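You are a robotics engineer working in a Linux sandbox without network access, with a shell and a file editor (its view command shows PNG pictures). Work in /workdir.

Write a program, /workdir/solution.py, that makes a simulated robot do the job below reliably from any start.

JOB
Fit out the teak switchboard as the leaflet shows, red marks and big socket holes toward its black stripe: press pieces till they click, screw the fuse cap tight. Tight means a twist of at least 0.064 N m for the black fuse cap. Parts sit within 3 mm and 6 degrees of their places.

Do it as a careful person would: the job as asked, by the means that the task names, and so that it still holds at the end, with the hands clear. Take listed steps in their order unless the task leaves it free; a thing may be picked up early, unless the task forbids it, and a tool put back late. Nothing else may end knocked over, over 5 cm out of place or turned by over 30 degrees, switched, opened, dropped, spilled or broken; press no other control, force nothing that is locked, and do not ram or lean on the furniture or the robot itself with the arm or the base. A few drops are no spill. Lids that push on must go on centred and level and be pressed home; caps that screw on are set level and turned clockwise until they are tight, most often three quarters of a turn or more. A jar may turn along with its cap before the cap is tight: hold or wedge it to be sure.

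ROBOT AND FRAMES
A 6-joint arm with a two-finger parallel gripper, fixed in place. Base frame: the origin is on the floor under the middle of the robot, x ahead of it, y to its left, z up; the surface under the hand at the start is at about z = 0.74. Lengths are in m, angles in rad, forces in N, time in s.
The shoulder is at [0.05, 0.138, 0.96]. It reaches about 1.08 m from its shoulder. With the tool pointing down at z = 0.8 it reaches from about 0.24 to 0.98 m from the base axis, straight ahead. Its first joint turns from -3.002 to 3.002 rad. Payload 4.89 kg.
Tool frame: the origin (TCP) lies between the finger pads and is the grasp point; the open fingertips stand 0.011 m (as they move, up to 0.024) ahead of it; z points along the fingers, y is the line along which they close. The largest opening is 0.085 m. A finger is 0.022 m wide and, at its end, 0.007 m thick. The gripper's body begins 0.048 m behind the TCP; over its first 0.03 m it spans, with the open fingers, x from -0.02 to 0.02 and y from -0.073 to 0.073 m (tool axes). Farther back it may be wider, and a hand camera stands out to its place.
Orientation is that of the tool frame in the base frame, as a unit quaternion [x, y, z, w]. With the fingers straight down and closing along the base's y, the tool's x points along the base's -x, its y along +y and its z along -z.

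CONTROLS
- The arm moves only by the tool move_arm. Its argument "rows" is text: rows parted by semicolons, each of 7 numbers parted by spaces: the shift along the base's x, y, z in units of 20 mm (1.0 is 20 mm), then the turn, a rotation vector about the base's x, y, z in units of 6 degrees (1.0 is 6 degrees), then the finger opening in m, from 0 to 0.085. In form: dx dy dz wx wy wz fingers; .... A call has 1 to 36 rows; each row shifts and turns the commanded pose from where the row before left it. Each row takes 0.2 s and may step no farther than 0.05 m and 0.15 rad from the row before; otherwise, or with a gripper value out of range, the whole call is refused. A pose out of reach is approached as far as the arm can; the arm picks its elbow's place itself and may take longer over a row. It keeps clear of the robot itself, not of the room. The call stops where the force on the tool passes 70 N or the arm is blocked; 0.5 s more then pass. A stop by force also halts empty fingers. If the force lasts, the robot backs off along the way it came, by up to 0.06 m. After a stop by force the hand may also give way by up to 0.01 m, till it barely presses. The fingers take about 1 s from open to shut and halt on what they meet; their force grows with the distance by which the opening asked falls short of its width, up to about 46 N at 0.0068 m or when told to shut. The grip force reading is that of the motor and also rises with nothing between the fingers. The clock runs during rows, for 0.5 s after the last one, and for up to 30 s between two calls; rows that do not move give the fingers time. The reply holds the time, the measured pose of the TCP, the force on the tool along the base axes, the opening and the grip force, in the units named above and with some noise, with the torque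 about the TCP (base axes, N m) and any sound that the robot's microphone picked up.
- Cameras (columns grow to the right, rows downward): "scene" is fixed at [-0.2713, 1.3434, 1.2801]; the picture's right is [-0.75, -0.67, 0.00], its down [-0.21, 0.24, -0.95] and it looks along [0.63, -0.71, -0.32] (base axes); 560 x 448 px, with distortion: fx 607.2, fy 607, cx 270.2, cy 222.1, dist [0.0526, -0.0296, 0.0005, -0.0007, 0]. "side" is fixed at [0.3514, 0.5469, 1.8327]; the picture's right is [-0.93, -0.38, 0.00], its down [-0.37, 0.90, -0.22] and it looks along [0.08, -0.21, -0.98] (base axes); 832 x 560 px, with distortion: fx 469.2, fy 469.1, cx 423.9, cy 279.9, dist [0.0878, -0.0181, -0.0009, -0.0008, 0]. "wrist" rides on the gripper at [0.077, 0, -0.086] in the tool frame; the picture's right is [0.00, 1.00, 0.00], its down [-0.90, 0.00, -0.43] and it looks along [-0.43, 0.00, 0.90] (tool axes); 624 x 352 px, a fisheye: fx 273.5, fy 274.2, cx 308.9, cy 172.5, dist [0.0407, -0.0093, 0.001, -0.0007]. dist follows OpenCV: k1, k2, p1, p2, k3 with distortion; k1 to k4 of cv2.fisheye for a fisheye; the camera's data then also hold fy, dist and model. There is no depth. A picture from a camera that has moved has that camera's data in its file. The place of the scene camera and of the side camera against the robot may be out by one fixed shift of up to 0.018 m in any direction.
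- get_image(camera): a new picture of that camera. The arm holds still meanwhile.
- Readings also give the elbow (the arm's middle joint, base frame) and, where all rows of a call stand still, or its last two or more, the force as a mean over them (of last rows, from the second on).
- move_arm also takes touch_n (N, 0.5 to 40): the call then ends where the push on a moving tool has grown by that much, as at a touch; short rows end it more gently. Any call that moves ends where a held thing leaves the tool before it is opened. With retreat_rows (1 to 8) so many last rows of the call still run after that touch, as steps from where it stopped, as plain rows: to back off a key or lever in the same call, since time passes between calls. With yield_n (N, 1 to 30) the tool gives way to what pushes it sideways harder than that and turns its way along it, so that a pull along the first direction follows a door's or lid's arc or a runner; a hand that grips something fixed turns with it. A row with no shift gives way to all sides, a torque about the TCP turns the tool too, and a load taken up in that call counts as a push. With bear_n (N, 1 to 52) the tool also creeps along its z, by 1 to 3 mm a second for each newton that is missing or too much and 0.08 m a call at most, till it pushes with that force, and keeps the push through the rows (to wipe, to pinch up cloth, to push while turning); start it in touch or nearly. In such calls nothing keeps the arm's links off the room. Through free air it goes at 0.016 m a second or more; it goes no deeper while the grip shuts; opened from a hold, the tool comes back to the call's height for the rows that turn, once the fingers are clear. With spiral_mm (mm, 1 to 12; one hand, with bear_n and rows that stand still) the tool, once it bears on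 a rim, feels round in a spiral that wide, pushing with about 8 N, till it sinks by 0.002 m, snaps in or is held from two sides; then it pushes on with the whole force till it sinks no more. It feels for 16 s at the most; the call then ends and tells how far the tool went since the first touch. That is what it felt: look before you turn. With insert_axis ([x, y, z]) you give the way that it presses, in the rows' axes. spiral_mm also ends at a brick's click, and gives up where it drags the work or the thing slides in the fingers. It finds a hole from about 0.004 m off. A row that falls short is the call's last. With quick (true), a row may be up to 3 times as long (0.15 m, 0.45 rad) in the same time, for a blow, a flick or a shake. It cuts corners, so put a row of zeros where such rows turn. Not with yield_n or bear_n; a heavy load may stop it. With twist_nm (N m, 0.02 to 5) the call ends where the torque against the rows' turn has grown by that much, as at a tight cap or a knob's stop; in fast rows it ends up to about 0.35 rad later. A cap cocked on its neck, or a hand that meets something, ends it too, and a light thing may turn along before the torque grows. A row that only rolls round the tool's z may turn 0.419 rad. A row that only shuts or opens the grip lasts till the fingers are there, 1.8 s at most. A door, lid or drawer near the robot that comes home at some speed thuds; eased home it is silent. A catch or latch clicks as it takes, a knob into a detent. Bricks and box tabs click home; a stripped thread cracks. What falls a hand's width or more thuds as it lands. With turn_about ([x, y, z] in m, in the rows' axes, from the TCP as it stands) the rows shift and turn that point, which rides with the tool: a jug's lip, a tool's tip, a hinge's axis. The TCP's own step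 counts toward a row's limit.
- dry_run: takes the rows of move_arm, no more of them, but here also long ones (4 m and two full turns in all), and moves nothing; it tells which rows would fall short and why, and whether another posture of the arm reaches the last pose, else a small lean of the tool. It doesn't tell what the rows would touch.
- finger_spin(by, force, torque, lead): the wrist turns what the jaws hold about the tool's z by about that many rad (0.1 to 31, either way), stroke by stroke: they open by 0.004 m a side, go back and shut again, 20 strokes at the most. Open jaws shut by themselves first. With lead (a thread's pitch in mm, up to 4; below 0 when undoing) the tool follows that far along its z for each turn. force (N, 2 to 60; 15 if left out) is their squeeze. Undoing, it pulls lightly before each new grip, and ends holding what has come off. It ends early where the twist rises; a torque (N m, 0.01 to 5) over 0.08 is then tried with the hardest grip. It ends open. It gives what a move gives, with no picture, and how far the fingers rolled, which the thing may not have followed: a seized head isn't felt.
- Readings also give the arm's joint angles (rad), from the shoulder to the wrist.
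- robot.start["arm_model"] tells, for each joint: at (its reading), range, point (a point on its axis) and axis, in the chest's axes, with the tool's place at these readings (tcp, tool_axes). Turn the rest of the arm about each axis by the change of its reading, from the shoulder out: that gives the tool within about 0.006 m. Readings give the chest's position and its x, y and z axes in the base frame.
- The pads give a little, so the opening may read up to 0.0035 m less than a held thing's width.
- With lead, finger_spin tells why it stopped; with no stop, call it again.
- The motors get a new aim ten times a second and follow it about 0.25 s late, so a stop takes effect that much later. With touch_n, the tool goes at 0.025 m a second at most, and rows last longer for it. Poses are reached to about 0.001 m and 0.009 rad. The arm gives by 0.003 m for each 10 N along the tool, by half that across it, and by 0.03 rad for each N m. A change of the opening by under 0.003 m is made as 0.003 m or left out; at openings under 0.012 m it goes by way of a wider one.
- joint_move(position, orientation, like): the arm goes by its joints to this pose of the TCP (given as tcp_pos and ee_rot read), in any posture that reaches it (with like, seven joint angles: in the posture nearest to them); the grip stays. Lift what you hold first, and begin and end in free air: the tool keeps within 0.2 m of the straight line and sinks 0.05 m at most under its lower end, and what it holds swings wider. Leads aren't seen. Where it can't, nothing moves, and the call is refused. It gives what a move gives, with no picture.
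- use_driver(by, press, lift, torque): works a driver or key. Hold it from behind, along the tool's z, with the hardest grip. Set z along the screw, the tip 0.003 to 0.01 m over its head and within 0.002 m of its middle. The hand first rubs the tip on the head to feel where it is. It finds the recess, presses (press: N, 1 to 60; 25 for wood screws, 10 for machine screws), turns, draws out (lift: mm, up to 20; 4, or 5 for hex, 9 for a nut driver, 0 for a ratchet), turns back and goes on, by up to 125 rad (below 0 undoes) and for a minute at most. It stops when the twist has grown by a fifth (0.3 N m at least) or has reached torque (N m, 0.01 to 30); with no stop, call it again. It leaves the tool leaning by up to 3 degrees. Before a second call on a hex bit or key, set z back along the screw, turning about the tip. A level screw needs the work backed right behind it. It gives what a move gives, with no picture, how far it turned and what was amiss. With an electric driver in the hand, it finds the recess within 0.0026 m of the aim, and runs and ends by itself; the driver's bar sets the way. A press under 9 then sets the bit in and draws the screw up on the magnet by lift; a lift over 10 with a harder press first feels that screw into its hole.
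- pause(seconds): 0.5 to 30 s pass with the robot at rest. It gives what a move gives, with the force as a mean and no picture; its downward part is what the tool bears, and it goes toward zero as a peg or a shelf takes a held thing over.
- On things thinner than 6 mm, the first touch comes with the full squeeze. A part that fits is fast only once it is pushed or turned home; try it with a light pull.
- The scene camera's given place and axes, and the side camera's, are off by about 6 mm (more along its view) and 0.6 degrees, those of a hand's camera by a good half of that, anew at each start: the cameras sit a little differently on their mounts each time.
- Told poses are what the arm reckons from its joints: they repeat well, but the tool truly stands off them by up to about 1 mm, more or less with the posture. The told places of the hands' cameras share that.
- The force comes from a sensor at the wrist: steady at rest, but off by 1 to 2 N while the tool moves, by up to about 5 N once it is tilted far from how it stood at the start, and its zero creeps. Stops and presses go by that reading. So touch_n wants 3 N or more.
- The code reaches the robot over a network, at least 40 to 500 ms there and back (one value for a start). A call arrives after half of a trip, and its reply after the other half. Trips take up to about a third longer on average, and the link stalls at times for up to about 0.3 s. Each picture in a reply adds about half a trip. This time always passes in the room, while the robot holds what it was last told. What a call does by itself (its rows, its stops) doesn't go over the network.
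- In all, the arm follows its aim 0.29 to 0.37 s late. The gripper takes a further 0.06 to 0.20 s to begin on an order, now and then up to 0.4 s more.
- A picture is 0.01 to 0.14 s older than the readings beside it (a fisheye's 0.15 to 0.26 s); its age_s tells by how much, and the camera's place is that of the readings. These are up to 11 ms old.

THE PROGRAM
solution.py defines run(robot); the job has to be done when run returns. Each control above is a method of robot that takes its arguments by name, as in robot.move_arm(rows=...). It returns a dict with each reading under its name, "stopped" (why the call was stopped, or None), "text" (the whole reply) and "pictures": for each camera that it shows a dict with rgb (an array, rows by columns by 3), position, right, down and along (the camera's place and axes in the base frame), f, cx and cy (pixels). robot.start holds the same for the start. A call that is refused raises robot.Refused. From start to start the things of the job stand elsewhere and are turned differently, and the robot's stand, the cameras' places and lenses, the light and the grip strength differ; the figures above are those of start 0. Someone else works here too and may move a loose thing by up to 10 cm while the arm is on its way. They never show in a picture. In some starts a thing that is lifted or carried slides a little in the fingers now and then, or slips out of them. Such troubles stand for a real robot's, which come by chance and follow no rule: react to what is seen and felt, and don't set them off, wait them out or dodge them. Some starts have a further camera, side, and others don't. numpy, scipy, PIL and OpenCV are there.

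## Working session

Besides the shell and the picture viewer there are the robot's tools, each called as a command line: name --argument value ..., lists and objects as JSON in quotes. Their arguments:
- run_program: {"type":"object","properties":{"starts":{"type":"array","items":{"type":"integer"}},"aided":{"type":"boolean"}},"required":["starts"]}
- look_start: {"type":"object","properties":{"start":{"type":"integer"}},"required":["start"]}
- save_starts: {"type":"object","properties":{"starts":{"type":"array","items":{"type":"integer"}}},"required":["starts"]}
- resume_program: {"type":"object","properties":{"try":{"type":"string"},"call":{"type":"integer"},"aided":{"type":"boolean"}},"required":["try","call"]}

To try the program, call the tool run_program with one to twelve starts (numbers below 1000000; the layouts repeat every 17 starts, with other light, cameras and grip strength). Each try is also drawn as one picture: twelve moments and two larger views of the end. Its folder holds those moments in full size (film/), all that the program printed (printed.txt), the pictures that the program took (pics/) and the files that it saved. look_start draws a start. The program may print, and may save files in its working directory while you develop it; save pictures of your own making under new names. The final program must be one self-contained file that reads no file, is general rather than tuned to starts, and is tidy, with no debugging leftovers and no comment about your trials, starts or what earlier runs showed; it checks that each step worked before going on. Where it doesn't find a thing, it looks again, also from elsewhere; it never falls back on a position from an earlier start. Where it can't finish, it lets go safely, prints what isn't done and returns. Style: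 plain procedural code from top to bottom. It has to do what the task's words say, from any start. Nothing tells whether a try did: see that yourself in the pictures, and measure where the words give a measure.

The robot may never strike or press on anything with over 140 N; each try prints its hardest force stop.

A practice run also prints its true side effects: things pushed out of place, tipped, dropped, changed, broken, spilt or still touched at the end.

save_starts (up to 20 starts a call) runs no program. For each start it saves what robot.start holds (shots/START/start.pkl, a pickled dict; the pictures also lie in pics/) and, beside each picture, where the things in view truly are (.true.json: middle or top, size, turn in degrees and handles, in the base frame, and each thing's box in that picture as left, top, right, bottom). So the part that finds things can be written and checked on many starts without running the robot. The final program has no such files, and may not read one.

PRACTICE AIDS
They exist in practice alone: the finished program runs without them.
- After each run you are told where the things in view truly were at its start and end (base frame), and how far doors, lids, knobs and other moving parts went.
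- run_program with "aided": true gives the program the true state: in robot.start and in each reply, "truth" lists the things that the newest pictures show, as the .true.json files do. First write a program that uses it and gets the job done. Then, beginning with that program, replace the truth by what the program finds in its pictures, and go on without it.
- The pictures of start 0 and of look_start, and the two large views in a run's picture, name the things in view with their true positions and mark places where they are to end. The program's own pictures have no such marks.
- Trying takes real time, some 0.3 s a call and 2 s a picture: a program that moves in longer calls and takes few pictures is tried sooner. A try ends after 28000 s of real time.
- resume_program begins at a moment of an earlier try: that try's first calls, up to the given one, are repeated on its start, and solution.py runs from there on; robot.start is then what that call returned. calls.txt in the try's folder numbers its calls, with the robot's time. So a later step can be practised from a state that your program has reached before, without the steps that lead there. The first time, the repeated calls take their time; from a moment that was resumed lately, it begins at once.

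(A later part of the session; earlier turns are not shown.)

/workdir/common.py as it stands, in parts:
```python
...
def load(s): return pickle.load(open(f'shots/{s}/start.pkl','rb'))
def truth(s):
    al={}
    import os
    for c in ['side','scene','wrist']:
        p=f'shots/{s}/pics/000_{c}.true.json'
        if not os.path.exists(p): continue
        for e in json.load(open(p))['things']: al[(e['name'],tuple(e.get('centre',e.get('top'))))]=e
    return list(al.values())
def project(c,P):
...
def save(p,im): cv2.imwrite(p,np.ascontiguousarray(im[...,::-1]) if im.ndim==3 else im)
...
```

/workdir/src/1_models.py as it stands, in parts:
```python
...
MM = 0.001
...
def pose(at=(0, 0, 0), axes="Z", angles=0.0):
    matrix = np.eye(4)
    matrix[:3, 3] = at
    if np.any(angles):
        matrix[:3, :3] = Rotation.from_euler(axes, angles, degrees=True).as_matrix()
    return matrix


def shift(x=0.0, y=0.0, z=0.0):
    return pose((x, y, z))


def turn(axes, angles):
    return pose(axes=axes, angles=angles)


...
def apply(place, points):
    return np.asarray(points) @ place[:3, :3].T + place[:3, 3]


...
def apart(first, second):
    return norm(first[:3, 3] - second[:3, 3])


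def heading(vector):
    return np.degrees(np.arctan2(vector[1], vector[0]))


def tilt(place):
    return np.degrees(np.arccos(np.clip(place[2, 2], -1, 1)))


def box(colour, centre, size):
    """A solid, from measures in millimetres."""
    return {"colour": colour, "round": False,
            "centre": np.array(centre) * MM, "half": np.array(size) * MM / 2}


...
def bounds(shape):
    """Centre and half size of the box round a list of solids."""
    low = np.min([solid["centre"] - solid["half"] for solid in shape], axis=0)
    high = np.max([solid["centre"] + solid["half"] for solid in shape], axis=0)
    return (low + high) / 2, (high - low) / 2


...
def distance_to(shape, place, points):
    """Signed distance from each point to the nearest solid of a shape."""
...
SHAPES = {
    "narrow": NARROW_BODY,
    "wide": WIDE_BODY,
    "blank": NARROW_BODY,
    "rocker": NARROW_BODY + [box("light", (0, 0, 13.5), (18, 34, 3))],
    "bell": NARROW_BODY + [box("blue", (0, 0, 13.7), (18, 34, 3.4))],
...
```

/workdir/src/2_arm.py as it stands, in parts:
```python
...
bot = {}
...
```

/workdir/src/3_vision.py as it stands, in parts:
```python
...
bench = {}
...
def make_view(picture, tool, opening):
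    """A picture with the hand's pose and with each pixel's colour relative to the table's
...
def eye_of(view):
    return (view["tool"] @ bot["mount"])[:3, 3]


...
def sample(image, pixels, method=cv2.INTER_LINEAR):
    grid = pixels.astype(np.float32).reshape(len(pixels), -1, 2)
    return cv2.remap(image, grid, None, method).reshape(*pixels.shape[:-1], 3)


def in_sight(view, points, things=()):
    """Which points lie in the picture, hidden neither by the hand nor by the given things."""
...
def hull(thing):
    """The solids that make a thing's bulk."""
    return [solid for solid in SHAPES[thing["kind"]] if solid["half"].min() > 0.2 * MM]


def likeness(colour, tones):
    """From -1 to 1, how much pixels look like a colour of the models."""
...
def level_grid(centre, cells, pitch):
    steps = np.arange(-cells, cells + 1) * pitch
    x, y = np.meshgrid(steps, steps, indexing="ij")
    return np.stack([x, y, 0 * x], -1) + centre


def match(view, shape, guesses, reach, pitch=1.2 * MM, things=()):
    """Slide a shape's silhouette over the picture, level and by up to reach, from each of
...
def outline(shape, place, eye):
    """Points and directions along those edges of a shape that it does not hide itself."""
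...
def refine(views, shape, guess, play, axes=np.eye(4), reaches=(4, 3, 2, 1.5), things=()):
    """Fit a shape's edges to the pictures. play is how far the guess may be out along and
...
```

run_program --starts '[0,1,3,4,6,8,10,13]'

```text
start 0: the program ran to its end; ended at 55 s after 28 calls; force stops 0; side effects: none; picture: runs/007_start0/film.png
truly, at the start (base frame, m): cartridge fuse middle [0.47, 0.68, 0.756], turned -90.0 degrees; socket module middle [0.571, 0.189, 0.756], turned -130.0 degrees; socket module middle [0.405, 0.123, 0.756], turned -12.0 degrees; rocker switch module middle [0.817, 0.125, 0.752], turned 64.0 degrees; rocker switch module middle [0.553, 0.057, 0.752], turned -161.0 degrees; rocker switch module middle [0.422, 0.367, 0.752], turned -120.0 degrees; rocker switch module middle [0.434, 0.207, 0.752], turned 137.0 degrees; rocker switch module middle [0.577, -0.055, 0.752], turned 74.0 degrees; rocker switch module middle [0.397, 0.044, 0.752], turned -10.0 degrees; fan regulator middle [0.399, 0.292, 0.761], turned 76.0 degrees; blue bell push middle [0.459, 0.27, 0.752], turned -175.0 degrees; blank module middle [0.681, 0.165, 0.752], turned -83.0 degrees; red pilot lamp middle [0.687, 0.027, 0.752], turned -166.0 degrees; fuse holder middle [0.467, -0.017, 0.752], turned -118.0 degrees; beige cover frame middle [0.705, 0.705, 0.757], turned -90.0 degrees; beige cover frame middle [0.591, 0.726, 0.757], turned -89.0 degrees
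truly, at the end (base frame, m): cartridge fuse middle [0.47, 0.68, 0.756], turned -90.0 degrees; socket module middle [0.571, 0.189, 0.756], turned -130.0 degrees; socket module middle [0.405, 0.123, 0.756], turned -12.0 degrees; rocker switch module middle [0.817, 0.125, 0.752], turned 64.0 degrees; rocker switch module middle [0.553, 0.057, 0.752], turned -161.0 degrees; rocker switch module middle [0.422, 0.367, 0.752], turned -120.0 degrees; rocker switch module middle [0.434, 0.207, 0.752], turned 137.0 degrees; rocker switch module middle [0.577, -0.055, 0.752], turned 74.0 degrees; rocker switch module middle [0.397, 0.044, 0.752], turned -10.0 degrees; fan regulator middle [0.399, 0.292, 0.761], turned 76.0 degrees; blue bell push middle [0.459, 0.27, 0.752], turned -175.0 degrees; blank module middle [0.681, 0.165, 0.752], turned -83.0 degrees; red pilot lamp middle [0.687, 0.027, 0.752], turned -166.0 degrees; fuse holder middle [0.467, -0.017, 0.752], turned -118.0 degrees; beige cover frame middle [0.705, 0.705, 0.757], turned -90.0 degrees; beige cover frame middle [0.591, 0.726, 0.757], turned -89.0 degrees
match 0.83; match 0.9; match 0.75; ref 0.99; match 0.77; ref 1.0; match 0.78; ref 1.0; match 0.82; ref 0.99; match 0.73; ref 0.96; match 0.67; ref 0.99; 
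board [600.11 409.61 784.79] -90.16 mount [ 3.25  0.23 -3.48] [ 0.25 -0.02  0.45]
unreach -0.33 (np.float64(1.0306289852660802), np.float64(0.9960306269563536), np.float64(45.543623752239924))

start 1: the program ran to its end; ended at 51 s after 28 calls; force stops 0; side effects: none; picture: runs/007_start1/film.png
truly, at the start (base frame, m): cartridge fuse middle [0.62, 0.63, 0.756], turned -90.0 degrees; socket module middle [0.83, 0.182, 0.756], turned 97.0 degrees; socket module middle [0.706, -0.197, 0.756], turned -61.0 degrees; rocker switch module middle [0.808, 0.024, 0.752], turned 173.0 degrees; rocker switch module middle [0.599, 0.277, 0.752], turned -47.0 degrees; rocker switch module middle [0.923, 0.325, 0.752], turned 24.0 degrees; rocker switch module middle [0.552, -0.011, 0.752], turned -119.0 degrees; rocker switch module middle [0.654, 0.201, 0.752], turned 47.0 degrees; rocker switch module middle [0.594, 0.069, 0.752], turned 84.0 degrees; fan regulator middle [0.744, 0.077, 0.761], turned -89.0 degrees; blue bell push middle [0.667, -0.04, 0.752], turned 66.0 degrees; blank module middle [0.677, 0.088, 0.752], turned 153.0 degrees; red pilot lamp middle [0.907, 0.03, 0.752], turned -83.0 degrees; fuse holder middle [0.916, 0.209, 0.752], turned -40.0 degrees; beige cover frame middle [0.855, 0.678, 0.757], turned -90.0 degrees; beige cover frame middle [0.705, 0.673, 0.757], turned -96.0 degrees
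truly, at the end (base frame, m): cartridge fuse middle [0.62, 0.63, 0.756], turned -90.0 degrees; socket module middle [0.83, 0.182, 0.756], turned 97.0 degrees; socket module middle [0.706, -0.197, 0.756], turned -61.0 degrees; rocker switch module middle [0.808, 0.024, 0.752], turned 173.0 degrees; rocker switch module middle [0.599, 0.277, 0.752], turned -47.0 degrees; rocker switch module middle [0.923, 0.325, 0.752], turned 24.0 degrees; rocker switch module middle [0.552, -0.011, 0.752], turned -119.0 degrees; rocker switch module middle [0.654, 0.201, 0.752], turned 47.0 degrees; rocker switch module middle [0.594, 0.069, 0.752], turned 84.0 degrees; fan regulator middle [0.744, 0.077, 0.761], turned -89.0 degrees; blue bell push middle [0.667, -0.04, 0.752], turned 66.0 degrees; blank module middle [0.677, 0.088, 0.752], turned 153.0 degrees; red pilot lamp middle [0.907, 0.03, 0.752], turned -83.0 degrees; fuse holder middle [0.916, 0.209, 0.752], turned -40.0 degrees; beige cover frame middle [0.855, 0.678, 0.757], turned -90.0 degrees; beige cover frame middle [0.705, 0.673, 0.757], turned -96.0 degrees
match 0.64; match 0.8; match 0.6; ref 0.99; match 0.61; ref 0.98; match 0.57; ref 1.0; match 0.67; ref 0.99; match 0.62; ref 0.95; match 0.51; ref 0.98; 
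board [749.71 360.35 784.39] -90.08 mount [-0.95 -1.7  -7.88] [-0.26  0.22 -0.19]
unreach -0.33 (np.float64(1.1049378885433723), np.float64(0.99678941849822), np.float64(37.740969726427586))

start 3: the program ran to its end; ended at 51 s after 32 calls; force stops 0; side effects: none; picture: runs/007_start3/film.png
truly, at the start (base frame, m): cartridge fuse middle [0.52, 0.58, 0.756], turned -90.0 degrees; socket module middle [0.721, -0.213, 0.756], turned 36.0 degrees; socket module middle [0.616, -0.017, 0.756], turned 150.0 degrees; rocker switch module middle [0.816, 0.059, 0.752], turned 7.0 degrees; rocker switch module middle [0.783, -0.007, 0.752], turned -104.0 degrees; rocker switch module middle [0.448, 0.308, 0.752], turned 24.0 degrees; rocker switch module middle [0.474, 0.143, 0.752], turned -171.0 degrees; rocker switch module middle [0.482, -0.081, 0.752], turned -130.0 degrees; rocker switch module middle [0.697, -0.084, 0.752], turned -7.0 degrees; fan regulator middle [0.523, -0.196, 0.761], turned -119.0 degrees; blue bell push middle [0.593, 0.13, 0.752], turned 149.0 degrees; blank module middle [0.629, -0.139, 0.752], turned 57.0 degrees; red pilot lamp middle [0.81, 0.24, 0.752], turned -82.0 degrees; fuse holder middle [0.671, 0.112, 0.752], turned -27.0 degrees; beige cover frame middle [0.787, 0.619, 0.752], turned -93.0 degrees; beige cover frame middle [0.652, 0.626, 0.757], turned -92.0 degrees
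truly, at the end (base frame, m): cartridge fuse middle [0.52, 0.58, 0.756], turned -90.0 degrees; socket module middle [0.721, -0.213, 0.756], turned 36.0 degrees; socket module middle [0.616, -0.017, 0.756], turned 150.0 degrees; rocker switch module middle [0.816, 0.059, 0.752], turned 7.0 degrees; rocker switch module middle [0.783, -0.007, 0.752], turned -104.0 degrees; rocker switch module middle [0.448, 0.308, 0.752], turned 24.0 degrees; rocker switch module middle [0.474, 0.143, 0.752], turned -171.0 degrees; rocker switch module middle [0.482, -0.081, 0.752], turned -130.0 degrees; rocker switch module middle [0.697, -0.084, 0.752], turned -7.0 degrees; fan regulator middle [0.523, -0.196, 0.761], turned -119.0 degrees; blue bell push middle [0.593, 0.13, 0.752], turned 149.0 degrees; blank module middle [0.629, -0.139, 0.752], turned 57.0 degrees; red pilot lamp middle [0.81, 0.24, 0.752], turned -82.0 degrees; fuse holder middle [0.671, 0.112, 0.752], turned -27.0 degrees; beige cover frame middle [0.787, 0.619, 0.752], turned -93.0 degrees; beige cover frame middle [0.652, 0.626, 0.757], turned -92.0 degrees
match 0.24; match 0.86; match 0.93; match 0.8; ref 0.99; match 0.85; ref 1.0; match 0.84; ref 1.0; match 0.89; ref 1.0; match 0.82; ref 0.98; match 0.77; ref 0.99; 
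board [650.18 310.34 784.51] -90.25 mount [ 2.72 -1.96 -1.9 ] [ 0.02 -0.29  0.  ]

start 4: the program ran to its end; ended at 57 s after 30 calls; force stops 0; side effects: none; picture: runs/007_start4/film.png
truly, at the start (base frame, m): cartridge fuse middle [0.53, -0.205, 0.756], turned -135.0 degrees; socket module middle [0.246, -0.65, 0.756], turned -47.0 degrees; socket module middle [0.289, -0.402, 0.756], turned 41.0 degrees; rocker switch module middle [0.331, -0.834, 0.752], turned 175.0 degrees; rocker switch module middle [0.309, -0.696, 0.752], turned -72.0 degrees; rocker switch module middle [0.176, -0.798, 0.752], turned 85.0 degrees; rocker switch module middle [0.008, -0.694, 0.752], turned 141.0 degrees; rocker switch module middle [0.163, -0.508, 0.752], turned -37.0 degrees; rocker switch module middle [0.345, -0.617, 0.753], turned -123.0 degrees; fan regulator middle [0.21, -0.55, 0.761], turned 50.0 degrees; blue bell push middle [0.084, -0.775, 0.752], turned -111.0 degrees; blank module middle [0.255, -0.78, 0.752], turned 55.0 degrees; red pilot lamp middle [0.145, -0.618, 0.752], turned 77.0 degrees; fuse holder middle [0.449, -0.718, 0.752], turned 81.0 degrees; beige cover frame middle [0.714, -0.354, 0.757], turned -135.0 degrees; beige cover frame middle [0.629, -0.269, 0.757], turned -135.0 degrees
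truly, at the end (base frame, m): cartridge fuse middle [0.53, -0.205, 0.756], turned -135.0 degrees; socket module middle [0.246, -0.65, 0.756], turned -47.0 degrees; socket module middle [0.289, -0.402, 0.756], turned 41.0 degrees; rocker switch module middle [0.331, -0.834, 0.752], turned 175.0 degrees; rocker switch module middle [0.309, -0.696, 0.752], turned -72.0 degrees; rocker switch module middle [0.176, -0.798, 0.752], turned 85.0 degrees; rocker switch module middle [0.008, -0.694, 0.752], turned 141.0 degrees; rocker switch module middle [0.163, -0.508, 0.752], turned -37.0 degrees; rocker switch module middle [0.345, -0.617, 0.753], turned -123.0 degrees; fan regulator middle [0.21, -0.55, 0.761], turned 50.0 degrees; blue bell push middle [0.084, -0.775, 0.752], turned -111.0 degrees; blank module middle [0.255, -0.78, 0.752], turned 55.0 degrees; red pilot lamp middle [0.145, -0.618, 0.752], turned 77.0 degrees; fuse holder middle [0.449, -0.718, 0.752], turned 81.0 degrees; beige cover frame middle [0.714, -0.354, 0.757], turned -135.0 degrees; beige cover frame middle [0.629, -0.269, 0.757], turned -135.0 degrees
match 0.74; match 0.8; match 0.62; ref 1.0; match 0.67; ref 0.97; match 0.57; ref 0.99; match 0.75; ref 0.99; match 0.62; ref 0.99; match 0.55; ref 1.0; 
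board [ 430.66 -488.39  783.88] -135.24 mount [-0.96 -0.98  5.48] [-0.07 -0.26  0.07]

start 6: the program ran to its end; ended at 48 s after 28 calls; force stops 0; side effects: none; picture: runs/007_start6/film.png
truly, at the start (base frame, m): cartridge fuse middle [0.57, 0.68, 0.756], turned -90.0 degrees; socket module middle [0.688, -0.003, 0.756], turned 42.0 degrees; socket module middle [0.777, 0.232, 0.756], turned 171.0 degrees; rocker switch module middle [0.887, 0.149, 0.752], turned -71.0 degrees; rocker switch module middle [0.85, 0.321, 0.752], turned -41.0 degrees; rocker switch module middle [0.732, -0.09, 0.752], turned 44.0 degrees; rocker switch module middle [0.539, 0.281, 0.752], turned 88.0 degrees; rocker switch module middle [0.542, -0.027, 0.752], turned 55.0 degrees; rocker switch module middle [0.763, 0.151, 0.752], turned -51.0 degrees; fan regulator middle [0.648, 0.212, 0.761], turned 47.0 degrees; blue bell push middle [0.62, -0.085, 0.752], turned -30.0 degrees; blank module middle [0.762, 0.078, 0.752], turned -42.0 degrees; red pilot lamp middle [0.554, 0.095, 0.752], turned 19.0 degrees; fuse holder middle [0.689, 0.097, 0.752], turned -12.0 degrees; beige cover frame middle [0.836, 0.72, 0.757], turned -97.0 degrees; beige cover frame middle [0.696, 0.721, 0.757], turned -93.0 degrees
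truly, at the end (base frame, m): cartridge fuse middle [0.57, 0.68, 0.756], turned -90.0 degrees; socket module middle [0.688, -0.003, 0.756], turned 42.0 degrees; socket module middle [0.777, 0.232, 0.756], turned 171.0 degrees; rocker switch module middle [0.887, 0.149, 0.752], turned -71.0 degrees; rocker switch module middle [0.85, 0.321, 0.752], turned -41.0 degrees; rocker switch module middle [0.732, -0.09, 0.752], turned 44.0 degrees; rocker switch module middle [0.539, 0.281, 0.752], turned 88.0 degrees; rocker switch module middle [0.542, -0.027, 0.752], turned 55.0 degrees; rocker switch module middle [0.763, 0.151, 0.752], turned -51.0 degrees; fan regulator middle [0.648, 0.212, 0.761], turned 47.0 degrees; blue bell push middle [0.62, -0.085, 0.752], turned -30.0 degrees; blank module middle [0.762, 0.078, 0.752], turned -42.0 degrees; red pilot lamp middle [0.554, 0.095, 0.752], turned 19.0 degrees; fuse holder middle [0.689, 0.097, 0.752], turned -12.0 degrees; beige cover frame middle [0.836, 0.72, 0.757], turned -97.0 degrees; beige cover frame middle [0.696, 0.721, 0.757], turned -93.0 degrees
match 0.66; match 0.83; match 0.62; ref 0.97; match 0.74; ref 0.97; match 0.7; ref 0.99; match 0.81; ref 0.99; match 0.71; ref 0.94; match 0.62; ref 0.96; 
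board [699.55 410.21 783.86] -90.19 mount [-2.52  1.35  3.79] [ 0.3  -0.07 -0.03]
unreach -0.33 (np.float64(1.107303015791723), np.float64(0.9964220706913246), np.float64(42.04427365573237))

start 8: the program ran to its end; ended at 59 s after 30 calls; force stops 0; side effects: none; picture: runs/007_start8/film.png
truly, at the start (base frame, m): cartridge fuse middle [0.47, 0.58, 0.756], turned -90.0 degrees; socket module middle [0.428, 0.017, 0.756], turned 56.0 degrees; socket module middle [0.434, 0.324, 0.756], turned 82.0 degrees; rocker switch module middle [0.51, -0.052, 0.752], turned -136.0 degrees; rocker switch module middle [0.54, 0.128, 0.752], turned 53.0 degrees; rocker switch module middle [0.808, -0.101, 0.752], turned -161.0 degrees; rocker switch module middle [0.71, -0.189, 0.752], turned -114.0 degrees; rocker switch module middle [0.619, -0.078, 0.752], turned -103.0 degrees; rocker switch module middle [0.451, -0.187, 0.752], turned 113.0 degrees; fan regulator middle [0.431, 0.205, 0.761], turned -31.0 degrees; blue bell push middle [0.416, -0.064, 0.752], turned 52.0 degrees; blank module middle [0.646, 0.048, 0.752], turned 56.0 degrees; red pilot lamp middle [0.59, -0.148, 0.752], turned -180.0 degrees; fuse holder middle [0.699, 0.115, 0.752], turned 9.0 degrees; beige cover frame middle [0.771, 0.631, 0.752], turned -76.0 degrees; beige cover frame middle [0.576, 0.621, 0.757], turned -85.0 degrees
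truly, at the end (base frame, m): cartridge fuse middle [0.47, 0.58, 0.756], turned -90.0 degrees; socket module middle [0.428, 0.017, 0.756], turned 56.0 degrees; socket module middle [0.434, 0.324, 0.756], turned 82.0 degrees; rocker switch module middle [0.51, -0.052, 0.752], turned -136.0 degrees; rocker switch module middle [0.54, 0.128, 0.752], turned 53.0 degrees; rocker switch module middle [0.808, -0.101, 0.752], turned -161.0 degrees; rocker switch module middle [0.71, -0.189, 0.752], turned -114.0 degrees; rocker switch module middle [0.619, -0.078, 0.752], turned -103.0 degrees; rocker switch module middle [0.451, -0.187, 0.752], turned 113.0 degrees; fan regulator middle [0.431, 0.205, 0.761], turned -31.0 degrees; blue bell push middle [0.416, -0.064, 0.752], turned 52.0 degrees; blank module middle [0.646, 0.048, 0.752], turned 56.0 degrees; red pilot lamp middle [0.59, -0.148, 0.752], turned -180.0 degrees; fuse holder middle [0.699, 0.115, 0.752], turned 9.0 degrees; beige cover frame middle [0.771, 0.631, 0.752], turned -76.0 degrees; beige cover frame middle [0.576, 0.621, 0.757], turned -85.0 degrees
match 0.86; match 0.85; match 0.62; ref 0.99; match 0.72; ref 1.0; match 0.69; ref 1.0; match 0.75; ref 1.0; match 0.67; ref 0.98; match 0.58; ref 0.99; 
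board [599.75 310.41 784.53] -90.13 mount [ 0.74 -1.18  3.69] [ 0.21  0.01 -0.18]

start 10: the program ran to its end; ended at 44 s after 28 calls; force stops 0; side effects: none; picture: runs/007_start10/film.png
truly, at the start (base frame, m): cartridge fuse middle [0.849, 0.042, 0.756], turned -135.0 degrees; socket module middle [0.571, -0.544, 0.756], turned 41.0 degrees; socket module middle [0.423, -0.419, 0.756], turned 136.0 degrees; rocker switch module middle [0.38, -0.464, 0.752], turned 20.0 degrees; rocker switch module middle [0.475, -0.238, 0.752], turned -62.0 degrees; rocker switch module middle [0.84, -0.362, 0.752], turned -2.0 degrees; rocker switch module middle [0.261, -0.482, 0.752], turned 99.0 degrees; rocker switch module middle [0.598, -0.177, 0.752], turned 139.0 degrees; rocker switch module middle [0.604, -0.446, 0.752], turned 91.0 degrees; fan regulator middle [0.716, -0.484, 0.761], turned 140.0 degrees; blue bell push middle [0.429, -0.32, 0.752], turned -48.0 degrees; blank module middle [0.521, -0.347, 0.752], turned -50.0 degrees; red pilot lamp middle [0.67, -0.381, 0.752], turned -177.0 degrees; fuse holder middle [0.502, -0.45, 0.752], turned -26.0 degrees; beige cover frame middle [1.055, -0.095, 0.757], turned -135.0 degrees; beige cover frame middle [0.965, -0.004, 0.757], turned -137.0 degrees
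truly, at the end (base frame, m): cartridge fuse middle [0.849, 0.042, 0.756], turned -135.0 degrees; socket module middle [0.571, -0.544, 0.756], turned 41.0 degrees; socket module middle [0.423, -0.419, 0.756], turned 136.0 degrees; rocker switch module middle [0.38, -0.464, 0.752], turned 20.0 degrees; rocker switch module middle [0.475, -0.238, 0.752], turned -62.0 degrees; rocker switch module middle [0.84, -0.362, 0.752], turned -2.0 degrees; rocker switch module middle [0.261, -0.482, 0.752], turned 99.0 degrees; rocker switch module middle [0.598, -0.177, 0.752], turned 139.0 degrees; rocker switch module middle [0.604, -0.446, 0.752], turned 91.0 degrees; fan regulator middle [0.716, -0.484, 0.761], turned 140.0 degrees; blue bell push middle [0.429, -0.32, 0.752], turned -48.0 degrees; blank module middle [0.521, -0.347, 0.752], turned -50.0 degrees; red pilot lamp middle [0.67, -0.381, 0.752], turned -177.0 degrees; fuse holder middle [0.502, -0.45, 0.752], turned -26.0 degrees; beige cover frame middle [1.055, -0.095, 0.757], turned -135.0 degrees; beige cover frame middle [0.965, -0.004, 0.757], turned -137.0 degrees
match 0.79; match 0.9; match 0.72; ref 0.99; match 0.78; ref 0.99; match 0.76; ref 1.0; match 0.84; ref 1.0; match 0.74; ref 0.98; match 0.71; ref 1.0; 
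board [ 750.11 -239.97  785.45] -135.27 mount [2.58 2.28 2.31] [ 0.32 -0.23  0.7 ]
unreach -0.33 (np.float64(1.0394645080353317), np.float64(0.9971677992318884), np.float64(36.234101598484685))

start 13: the program ran to its end; ended at 58 s after 28 calls; force stops 0; side effects: none; picture: runs/007_start13/film.png
truly, at the start (base frame, m): cartridge fuse middle [0.62, 0.63, 0.756], turned -90.0 degrees; socket module middle [0.978, 0.09, 0.756], turned 53.0 degrees; socket module middle [0.624, 0.17, 0.756], turned 161.0 degrees; rocker switch module middle [0.92, -0.118, 0.752], turned 75.0 degrees; rocker switch module middle [0.553, 0.119, 0.752], turned 173.0 degrees; rocker switch module middle [0.597, 0.345, 0.752], turned -50.0 degrees; rocker switch module middle [0.613, -0.049, 0.752], turned 20.0 degrees; rocker switch module middle [0.788, 0.075, 0.752], turned 111.0 degrees; rocker switch module middle [0.759, 0.197, 0.752], turned 134.0 degrees; fan regulator middle [0.722, -0.143, 0.761], turned 63.0 degrees; blue bell push middle [0.622, -0.161, 0.752], turned -18.0 degrees; blank module middle [0.89, 0.334, 0.752], turned 8.0 degrees; red pilot lamp middle [0.887, 0.031, 0.752], turned 128.0 degrees; fuse holder middle [0.646, 0.078, 0.752], turned 153.0 degrees; beige cover frame middle [0.88, 0.668, 0.757], turned -89.0 degrees; beige cover frame middle [0.735, 0.655, 0.757], turned -90.0 degrees
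truly, at the end (base frame, m): cartridge fuse middle [0.62, 0.63, 0.756], turned -90.0 degrees; socket module middle [0.978, 0.09, 0.756], turned 53.0 degrees; socket module middle [0.624, 0.17, 0.756], turned 161.0 degrees; rocker switch module middle [0.92, -0.118, 0.752], turned 75.0 degrees; rocker switch module middle [0.553, 0.119, 0.752], turned 173.0 degrees; rocker switch module middle [0.597, 0.345, 0.752], turned -50.0 degrees; rocker switch module middle [0.613, -0.049, 0.752], turned 20.0 degrees; rocker switch module middle [0.788, 0.075, 0.752], turned 111.0 degrees; rocker switch module middle [0.759, 0.197, 0.752], turned 134.0 degrees; fan regulator middle [0.722, -0.143, 0.761], turned 63.0 degrees; blue bell push middle [0.622, -0.161, 0.752], turned -18.0 degrees; blank module middle [0.89, 0.334, 0.752], turned 8.0 degrees; red pilot lamp middle [0.887, 0.031, 0.752], turned 128.0 degrees; fuse holder middle [0.646, 0.078, 0.752], turned 153.0 degrees; beige cover frame middle [0.88, 0.668, 0.757], turned -89.0 degrees; beige cover frame middle [0.735, 0.655, 0.757], turned -90.0 degrees
match 0.84; match 0.86; match 0.64; ref 0.97; match 0.67; ref 0.99; match 0.66; ref 0.99; match 0.74; ref 0.98; match 0.69; ref 0.94; match 0.57; ref 0.97; 
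board [749.68 360.54 783.62] -89.6 mount [-0.56  1.28 -3.11] [-0.28  0.22 -0.23]
unreach -0.33 (np.float64(1.100687646142968), np.float64(0.9967912864855518), np.float64(37.39730311281787))
```

```bash
cd /workdir
cat > replay.py <<'EOF'
import glob,pickle,json,os,sys,time
src=''.join(open(f).read() for f in sorted(glob.glob('/workdir/src/[0-9]*.py')))
exec(compile(src,'SRC','exec'))
open('/workdir/tmp/SRC.py','w').write(src)
from common import truth,save
np.set_printoptions(suppress=True,linewidth=200,precision=1)
def load_run(d):
    log=pickle.load(open(d+'/views.pkl','rb'));pics=sorted(glob.glob(d+'/pics/*_wrist.png'),key=lambda p:int(os.path.basename(p).split('_')[0]))
    for e,p in zip(log[::-1],pics[::-1]): e['file']=p
    return log
def view_of(e,state=True):
    if state: bot.update(e['arm']);bot['mount']=e['mount'];bench.clear();bench.update(pickle.loads(pickle.dumps(e['bench'])))
    return make_view({**e['lens'],'rgb':cv2.imread(e['file'])[...,::-1]},e['tool'],e['opening'])
def overlay(view,things,k=2,crop=None):
    im=cv2.resize(np.ascontiguousarray(view['lens']['rgb']),None,fx=k,fy=k,interpolation=cv2.INTER_CUBIC)
    for t in things:
        for q in project(view,outline(SHAPES[t['kind']],t['pose'],eye_of(view))[0]):
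            if np.all(abs(q)<3000): cv2.circle(im,tuple(int(round(a)) for a in (q+.5)*k-.5),1 if k>2.5 else 0,t.get('col',(0,255,0)),-1)
    if crop is not None:
        p,h=crop;u=(project(view,p)+.5)*k;im=cv2.getRectSubPix(im,(h,h),(float(int(u[0]))+.5,float(int(u[1]))+.5))
    return im
def sheet(ims,n,path='tmp/a.png'):
    ims=list(ims)
    while len(ims)%n: ims.append(ims[0]*0)
    save(path,np.vstack([np.hstack(ims[i:i+n]) for i in range(0,len(ims),n)]))
NAMES={'socket module':'socket','rocker switch module':'rocker','fan regulator':'regulator','blue bell push':'bell','blank module':'blank','red pilot lamp':'lamp','fuse holder':'holder','beige cover frame':'frame','cartridge fuse':'fuse'}
def true_thing(e):
    k=NAMES[e['name']];P=pose(e['centre'],'ZY',(e['yaw'],-e['tilt']))
    return {'kind':k,'pose':P@shift(z=-e['size'][2]/2+(0 if k in('frame','fuse') else .02))}
EOF
cat > src/5_survey.py <<'EOF'


def fixtures():
    return [thing for thing in bench["things"] if thing["kind"] in ("board", "leaflet")]


def others(thing):
    """The things near enough to hide part of this one."""
    return [other for other in bench["things"] if other is not thing
            and apart(other["pose"], thing["pose"]) < 0.1 + norm(bounds(hull(other))[1])]


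def on_table(x, y, angle=0.0):
    return bench["table"] @ pose((x, y, 0), "Z", angle)


def bench_map(views, colours, height, things):
    """A level grid over the work area, and for each view how much its cells look like
    one of the colours (0 where they are hidden)."""
    x, y = np.meshgrid(np.arange(-0.56, 0.68, CELL), np.arange(-0.3, 0.34, CELL), indexing="ij")
    grid = apply(bench["table"], np.stack([x, y, 0 * x + height], -1))
    layers = []
    for view in views:
        tones = sample(view["tones"], project(view, grid))
        seen = in_sight(view, grid, things) & (norm((grid - eye_of(view))[..., :2], axis=-1) < 0.5)
        layers.append(np.max([likeness(colour, tones) for colour in colours], axis=0) * seen)
    return grid, np.array(layers)


def find_table_top(views):
    grid, layers = bench_map(views, ["wood"], 0, ())
    wood = cv2.blur(layers.max(0), (7, 7)) > 0.8
    bench["outline"] = cv2.convexHull(grid[wood][:, :2].astype(np.float32))


def margin_on_table(point):
    return cv2.pointPolygonTest(bench["outline"], (float(point[0]), float(point[1])), True)


def best_views(views, point, radius, count):
    """The views that show most of a patch of the table, and from nearest."""
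    patch = level_grid(point, 3, radius / 3)
    return sorted(views, key=lambda view: norm(eye_of(view) - point)
                  - 2 * in_sight(view, patch, fixtures()).mean())[:count]


def find_leaflet(views):
    foot = [box("wood", (0, -6, -1), (480, 44, 1)), box("paper", (0, 8, 0), (424, 16, 0.1))]
    guesses = [on_table(0.05, 0.22, angle) for angle in range(-20, 21, 2)]
    _, share, place = max((match(view, foot, guesses, 0.2, 3 * MM, fixtures()) for view in views),
                          key=lambda result: result[0])
    if share < 0.3:
        raise RuntimeError("the leaflet is nowhere to be seen")
    return {"kind": "leaflet", "pose": place @ turn("X", 59)}


def resting_poses(family, point, rests):
    """The ways in which a part may lie with its middle over a point of the table."""
    ground = np.array([*point[:2], bench["table"][2, 3]])
    places = []
    for rest, angles in rests:
        middle = apply(rest, bounds(SHAPES[family])[0])
        places.append([pose(ground, "Z", angle) @ shift(-middle[0], -middle[1]) @ rest
                       for angle in angles])
    return places


def recognise(views, point, families, reach, things):
    """The part that best explains the pictures round a point of the table, or None."""
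    results = []
    for family in families:
        shape, pitch = SHAPES[family], (2.5 if family == "frame" else 1.3) * MM
        for guesses in resting_poses(family, point, RESTS[family]):
            results.append((*match(views[0], shape, guesses, reach, pitch, things), family, pitch))
    best, top = None, 0.0
    for _, share, place, family, pitch in sorted(results, key=lambda result: -result[0])[:4]:
        if share < 0.3:
            continue
        shape = SHAPES[family]
        middle = pose(apply(place, bounds(shape)[0]))
        angles = np.linspace(-1, 1, 5) * (2 if family == "frame" else 7)
        guesses = [middle @ turn("Z", angle) @ inv(middle) @ place for angle in angles]
        area, share, place = match(views[0], shape, guesses, 3 * pitch, pitch / 1.5, things)
        place, support = refine(views, shape, place, (3, 3, 0.7, 1.5, 1.5, 5), things=things)
        merit = area * support ** 2
        if share > 0.4 and support > 0.55 and merit > top:
            best, top = {"kind": family, "pose": place, "share": share, "support": support}, merit
    return best


def find_parts(views, known):
    """All small parts on the table, other than the known things."""
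    grid, layers = bench_map(views, ["light", "dark"], 0.02, known)
    evidence = layers.sum(0) / np.maximum(np.count_nonzero(layers, axis=0), 1)
    evidence = cv2.blur(evidence, (5, 5)) * (cv2.blur(evidence, (27, 27)) < 0.2)
    found = []
    while evidence.max() > 0.15:
        point = grid[np.unravel_index(evidence.argmax(), evidence.shape)]
        evidence[norm(grid - point, axis=-1) < 0.018] = 0
        if margin_on_table(point) < -0.01:
            continue
        part = recognise(best_views(views, point, 0.04, 2), point,
                         ("narrow", "wide", "knob", "cap"), 0.025, known + found)
        if part:
            found.append(part)
            evidence[distance_to(SHAPES[part["kind"]], part["pose"], grid) < 0.012] = 0
    return found


def find_frames(views):
    frames = []
    for y in (-0.02, 0.11, 0.05, 0.18):
        point = apply(bench["table"], (-0.31, y, 0.02))
        if len(frames) < 2:
            frame = recognise(best_views(views, point, 0.12, 2), point, ["frame"], 0.1,
                              fixtures() + frames)
            frames += [frame] if frame else []
    return frames


def find_block(views, known):
    grid, layers = bench_map(views, ["beige"], 0.012, known)
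    evidence = cv2.blur(layers.sum(0) / np.maximum(np.count_nonzero(layers, axis=0), 1), (13, 13))
    for _ in range(5):
        point = grid[np.unravel_index(evidence.argmax(), evidence.shape)]
        evidence[norm(grid - point, axis=-1) < 0.04] = -1
        block = recognise(best_views(views, point, 0.04, 2), point, ["block"], 0.015, known)
        if block:
            return block
    return None
EOF
cat >> src/1_models.py <<'EOF'

# How each family of parts can rest on the table, with the turns about the upright to try.
FULL_TURN, HALF_TURN = range(0, 360, 15), range(0, 180, 15)
MODULE_RESTS = [(shift(z=0.02), HALF_TURN), (pose((0, 0, 0.012), "Y", 180), HALF_TURN),
                (pose((0, 0, 0.0221), "X", 79.5), FULL_TURN)]
RESTS = {
    "narrow": [(pose((0, 0, 0.012), "Y", -83), FULL_TURN)] + MODULE_RESTS,
    "wide": MODULE_RESTS + [(pose((0, 0, 0.0244), "Y", -83), FULL_TURN)],
    "knob": [(pose(), [0]), (pose((0, 0, 0.0147), "Y", -90), HALF_TURN)],
    "cap": [(pose(), [0]), (pose((0, 0, 0.0099), "Y", -90), HALF_TURN)],
    "fuse": [(pose((0, 0, 0.003), "Y", -90), HALF_TURN)],
    "block": [(pose(), range(0, 90, 15))],
    "frame": [(shift(z=0.014), range(0, 180, 4)), (pose((0, 0, 0.009), "Y", 5), range(0, 360, 4)),
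              (pose(), range(0, 180, 4))],
}
CELL = 3 * MM
EOF
cat > t1.py <<'EOF'
from replay import *
ims=[]
for d in sorted(glob.glob('runs/007_*')):
    s=int(d.split('start')[1]);log=load_run(d);V=[view_of(e) for e in log if e['who'][-1]=='run'];C=[view_of(e,False) for e in log if e['who'][-1]=='find_board'][-2:]
    V=V+C
    t0=time.time();find_table_top(V);lf=find_leaflet(V);bench['things'].append(lf)
    fr=find_frames(V);bench['things']+=fr;bl=find_block(V,bench['things']);bench['things']+=[bl] if bl else []
    ps=find_parts(V,bench['things']);T=[true_thing(e) for e in truth(s%17)]
    L=inv(bench['table'])@lf['pose']
    print(s,'t',round(time.time()-t0,1),'leaf',L[:2,3]*1e3,round(heading(L[:3,0])),len(fr),bl and (inv(bench['table'])@bl['pose'])[:2,3]*1e3,len(ps))
    out=[]
    for p in fr+ps:
        t=min(T,key=lambda t:apart(t['pose'],p['pose']));e=apart(t['pose'],p['pose'])*1e3;a=np.degrees(np.arccos(min(1,t['pose'][:3,2]@p['pose'][:3,2])))
        if e>2.5 or a>4 or p['share']<.6 or p['support']<.75: out.append(f"{p['kind']} {p['share']:.2f}/{p['support']:.2f} e{e:.0f} a{a:.0f} t{tilt(p['pose']):.0f} {(inv(bench['table'])@p['pose'])[:3,3]*1e3}")
    print('    ','; '.join(out))
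    if s in(3,6,8,13): ims+=[overlay(V[0],bench['things']+ps,1.3)]
sheet(ims,2)
EOF
python3 t1.py
```

```text
Still running in the background as job /tmp/bash_jobs.1000/3ad87ec31030 (pid 2017).
```

View /workdir/tmp/a.png

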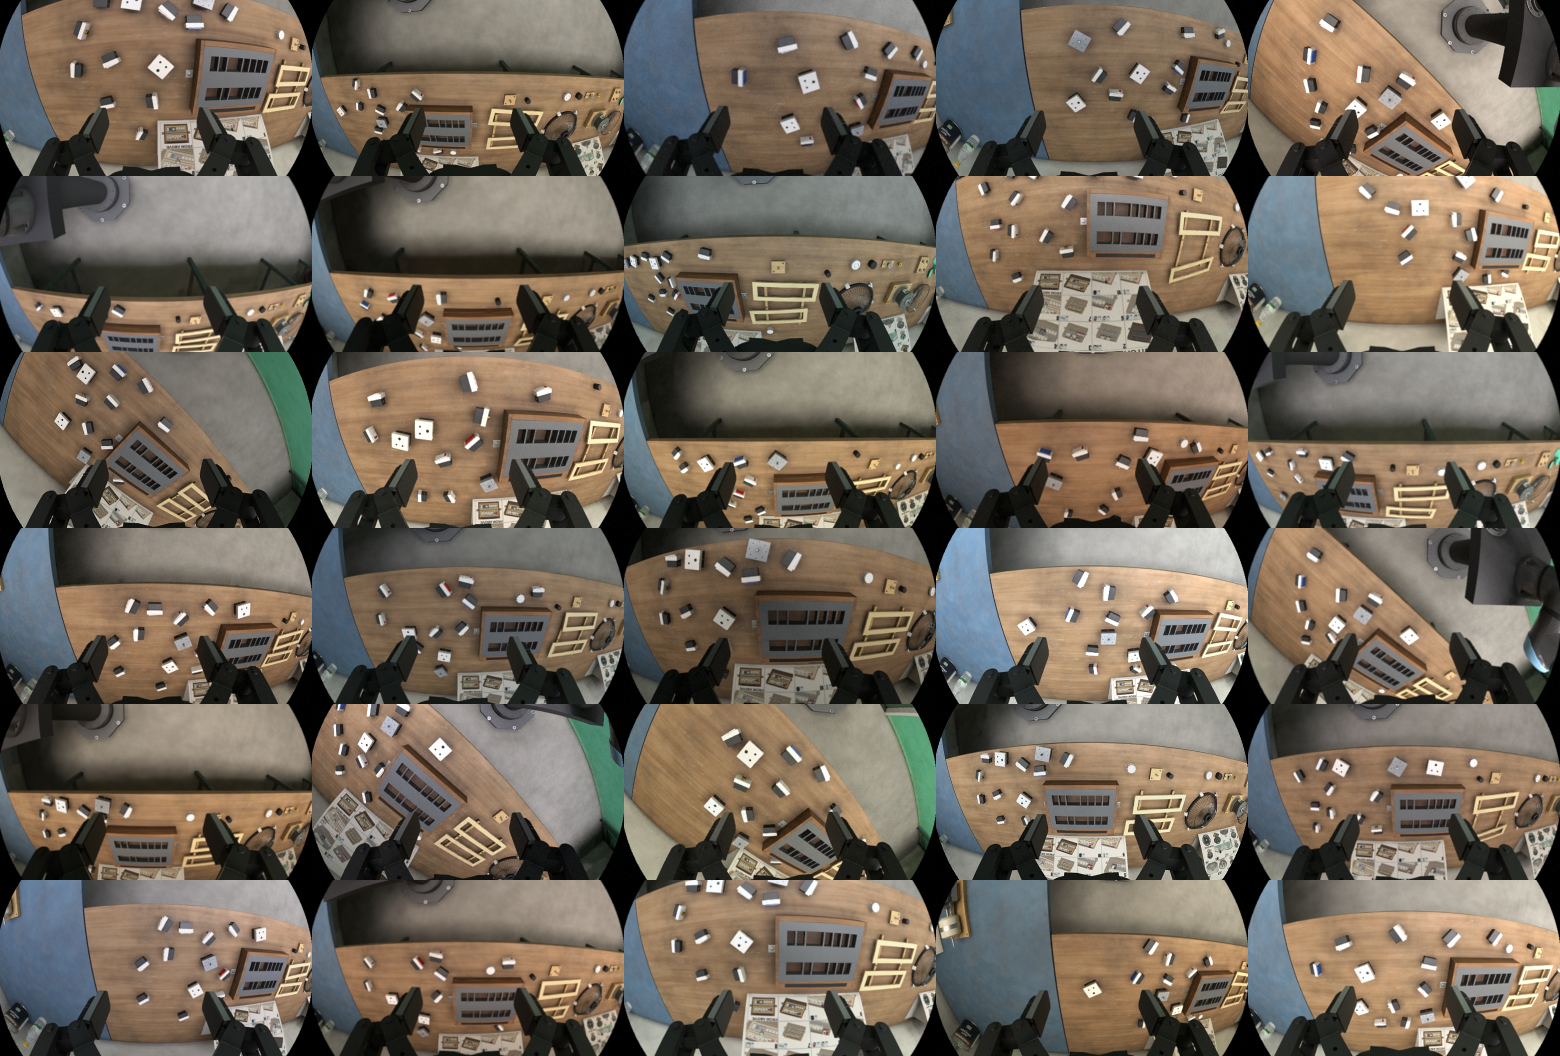

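```bash
J=/tmp/bash_jobs.1000/3ad87ec31030; cat $J/rc 2>/dev/null; tail -c 3000 $J/stdout; tail -c 1000 $J/stderr; ps aux | grep python | head
```

```text
agent     2154  0.0  0.0   4320  2676 ?        S    09:03   0:00 grep python
```

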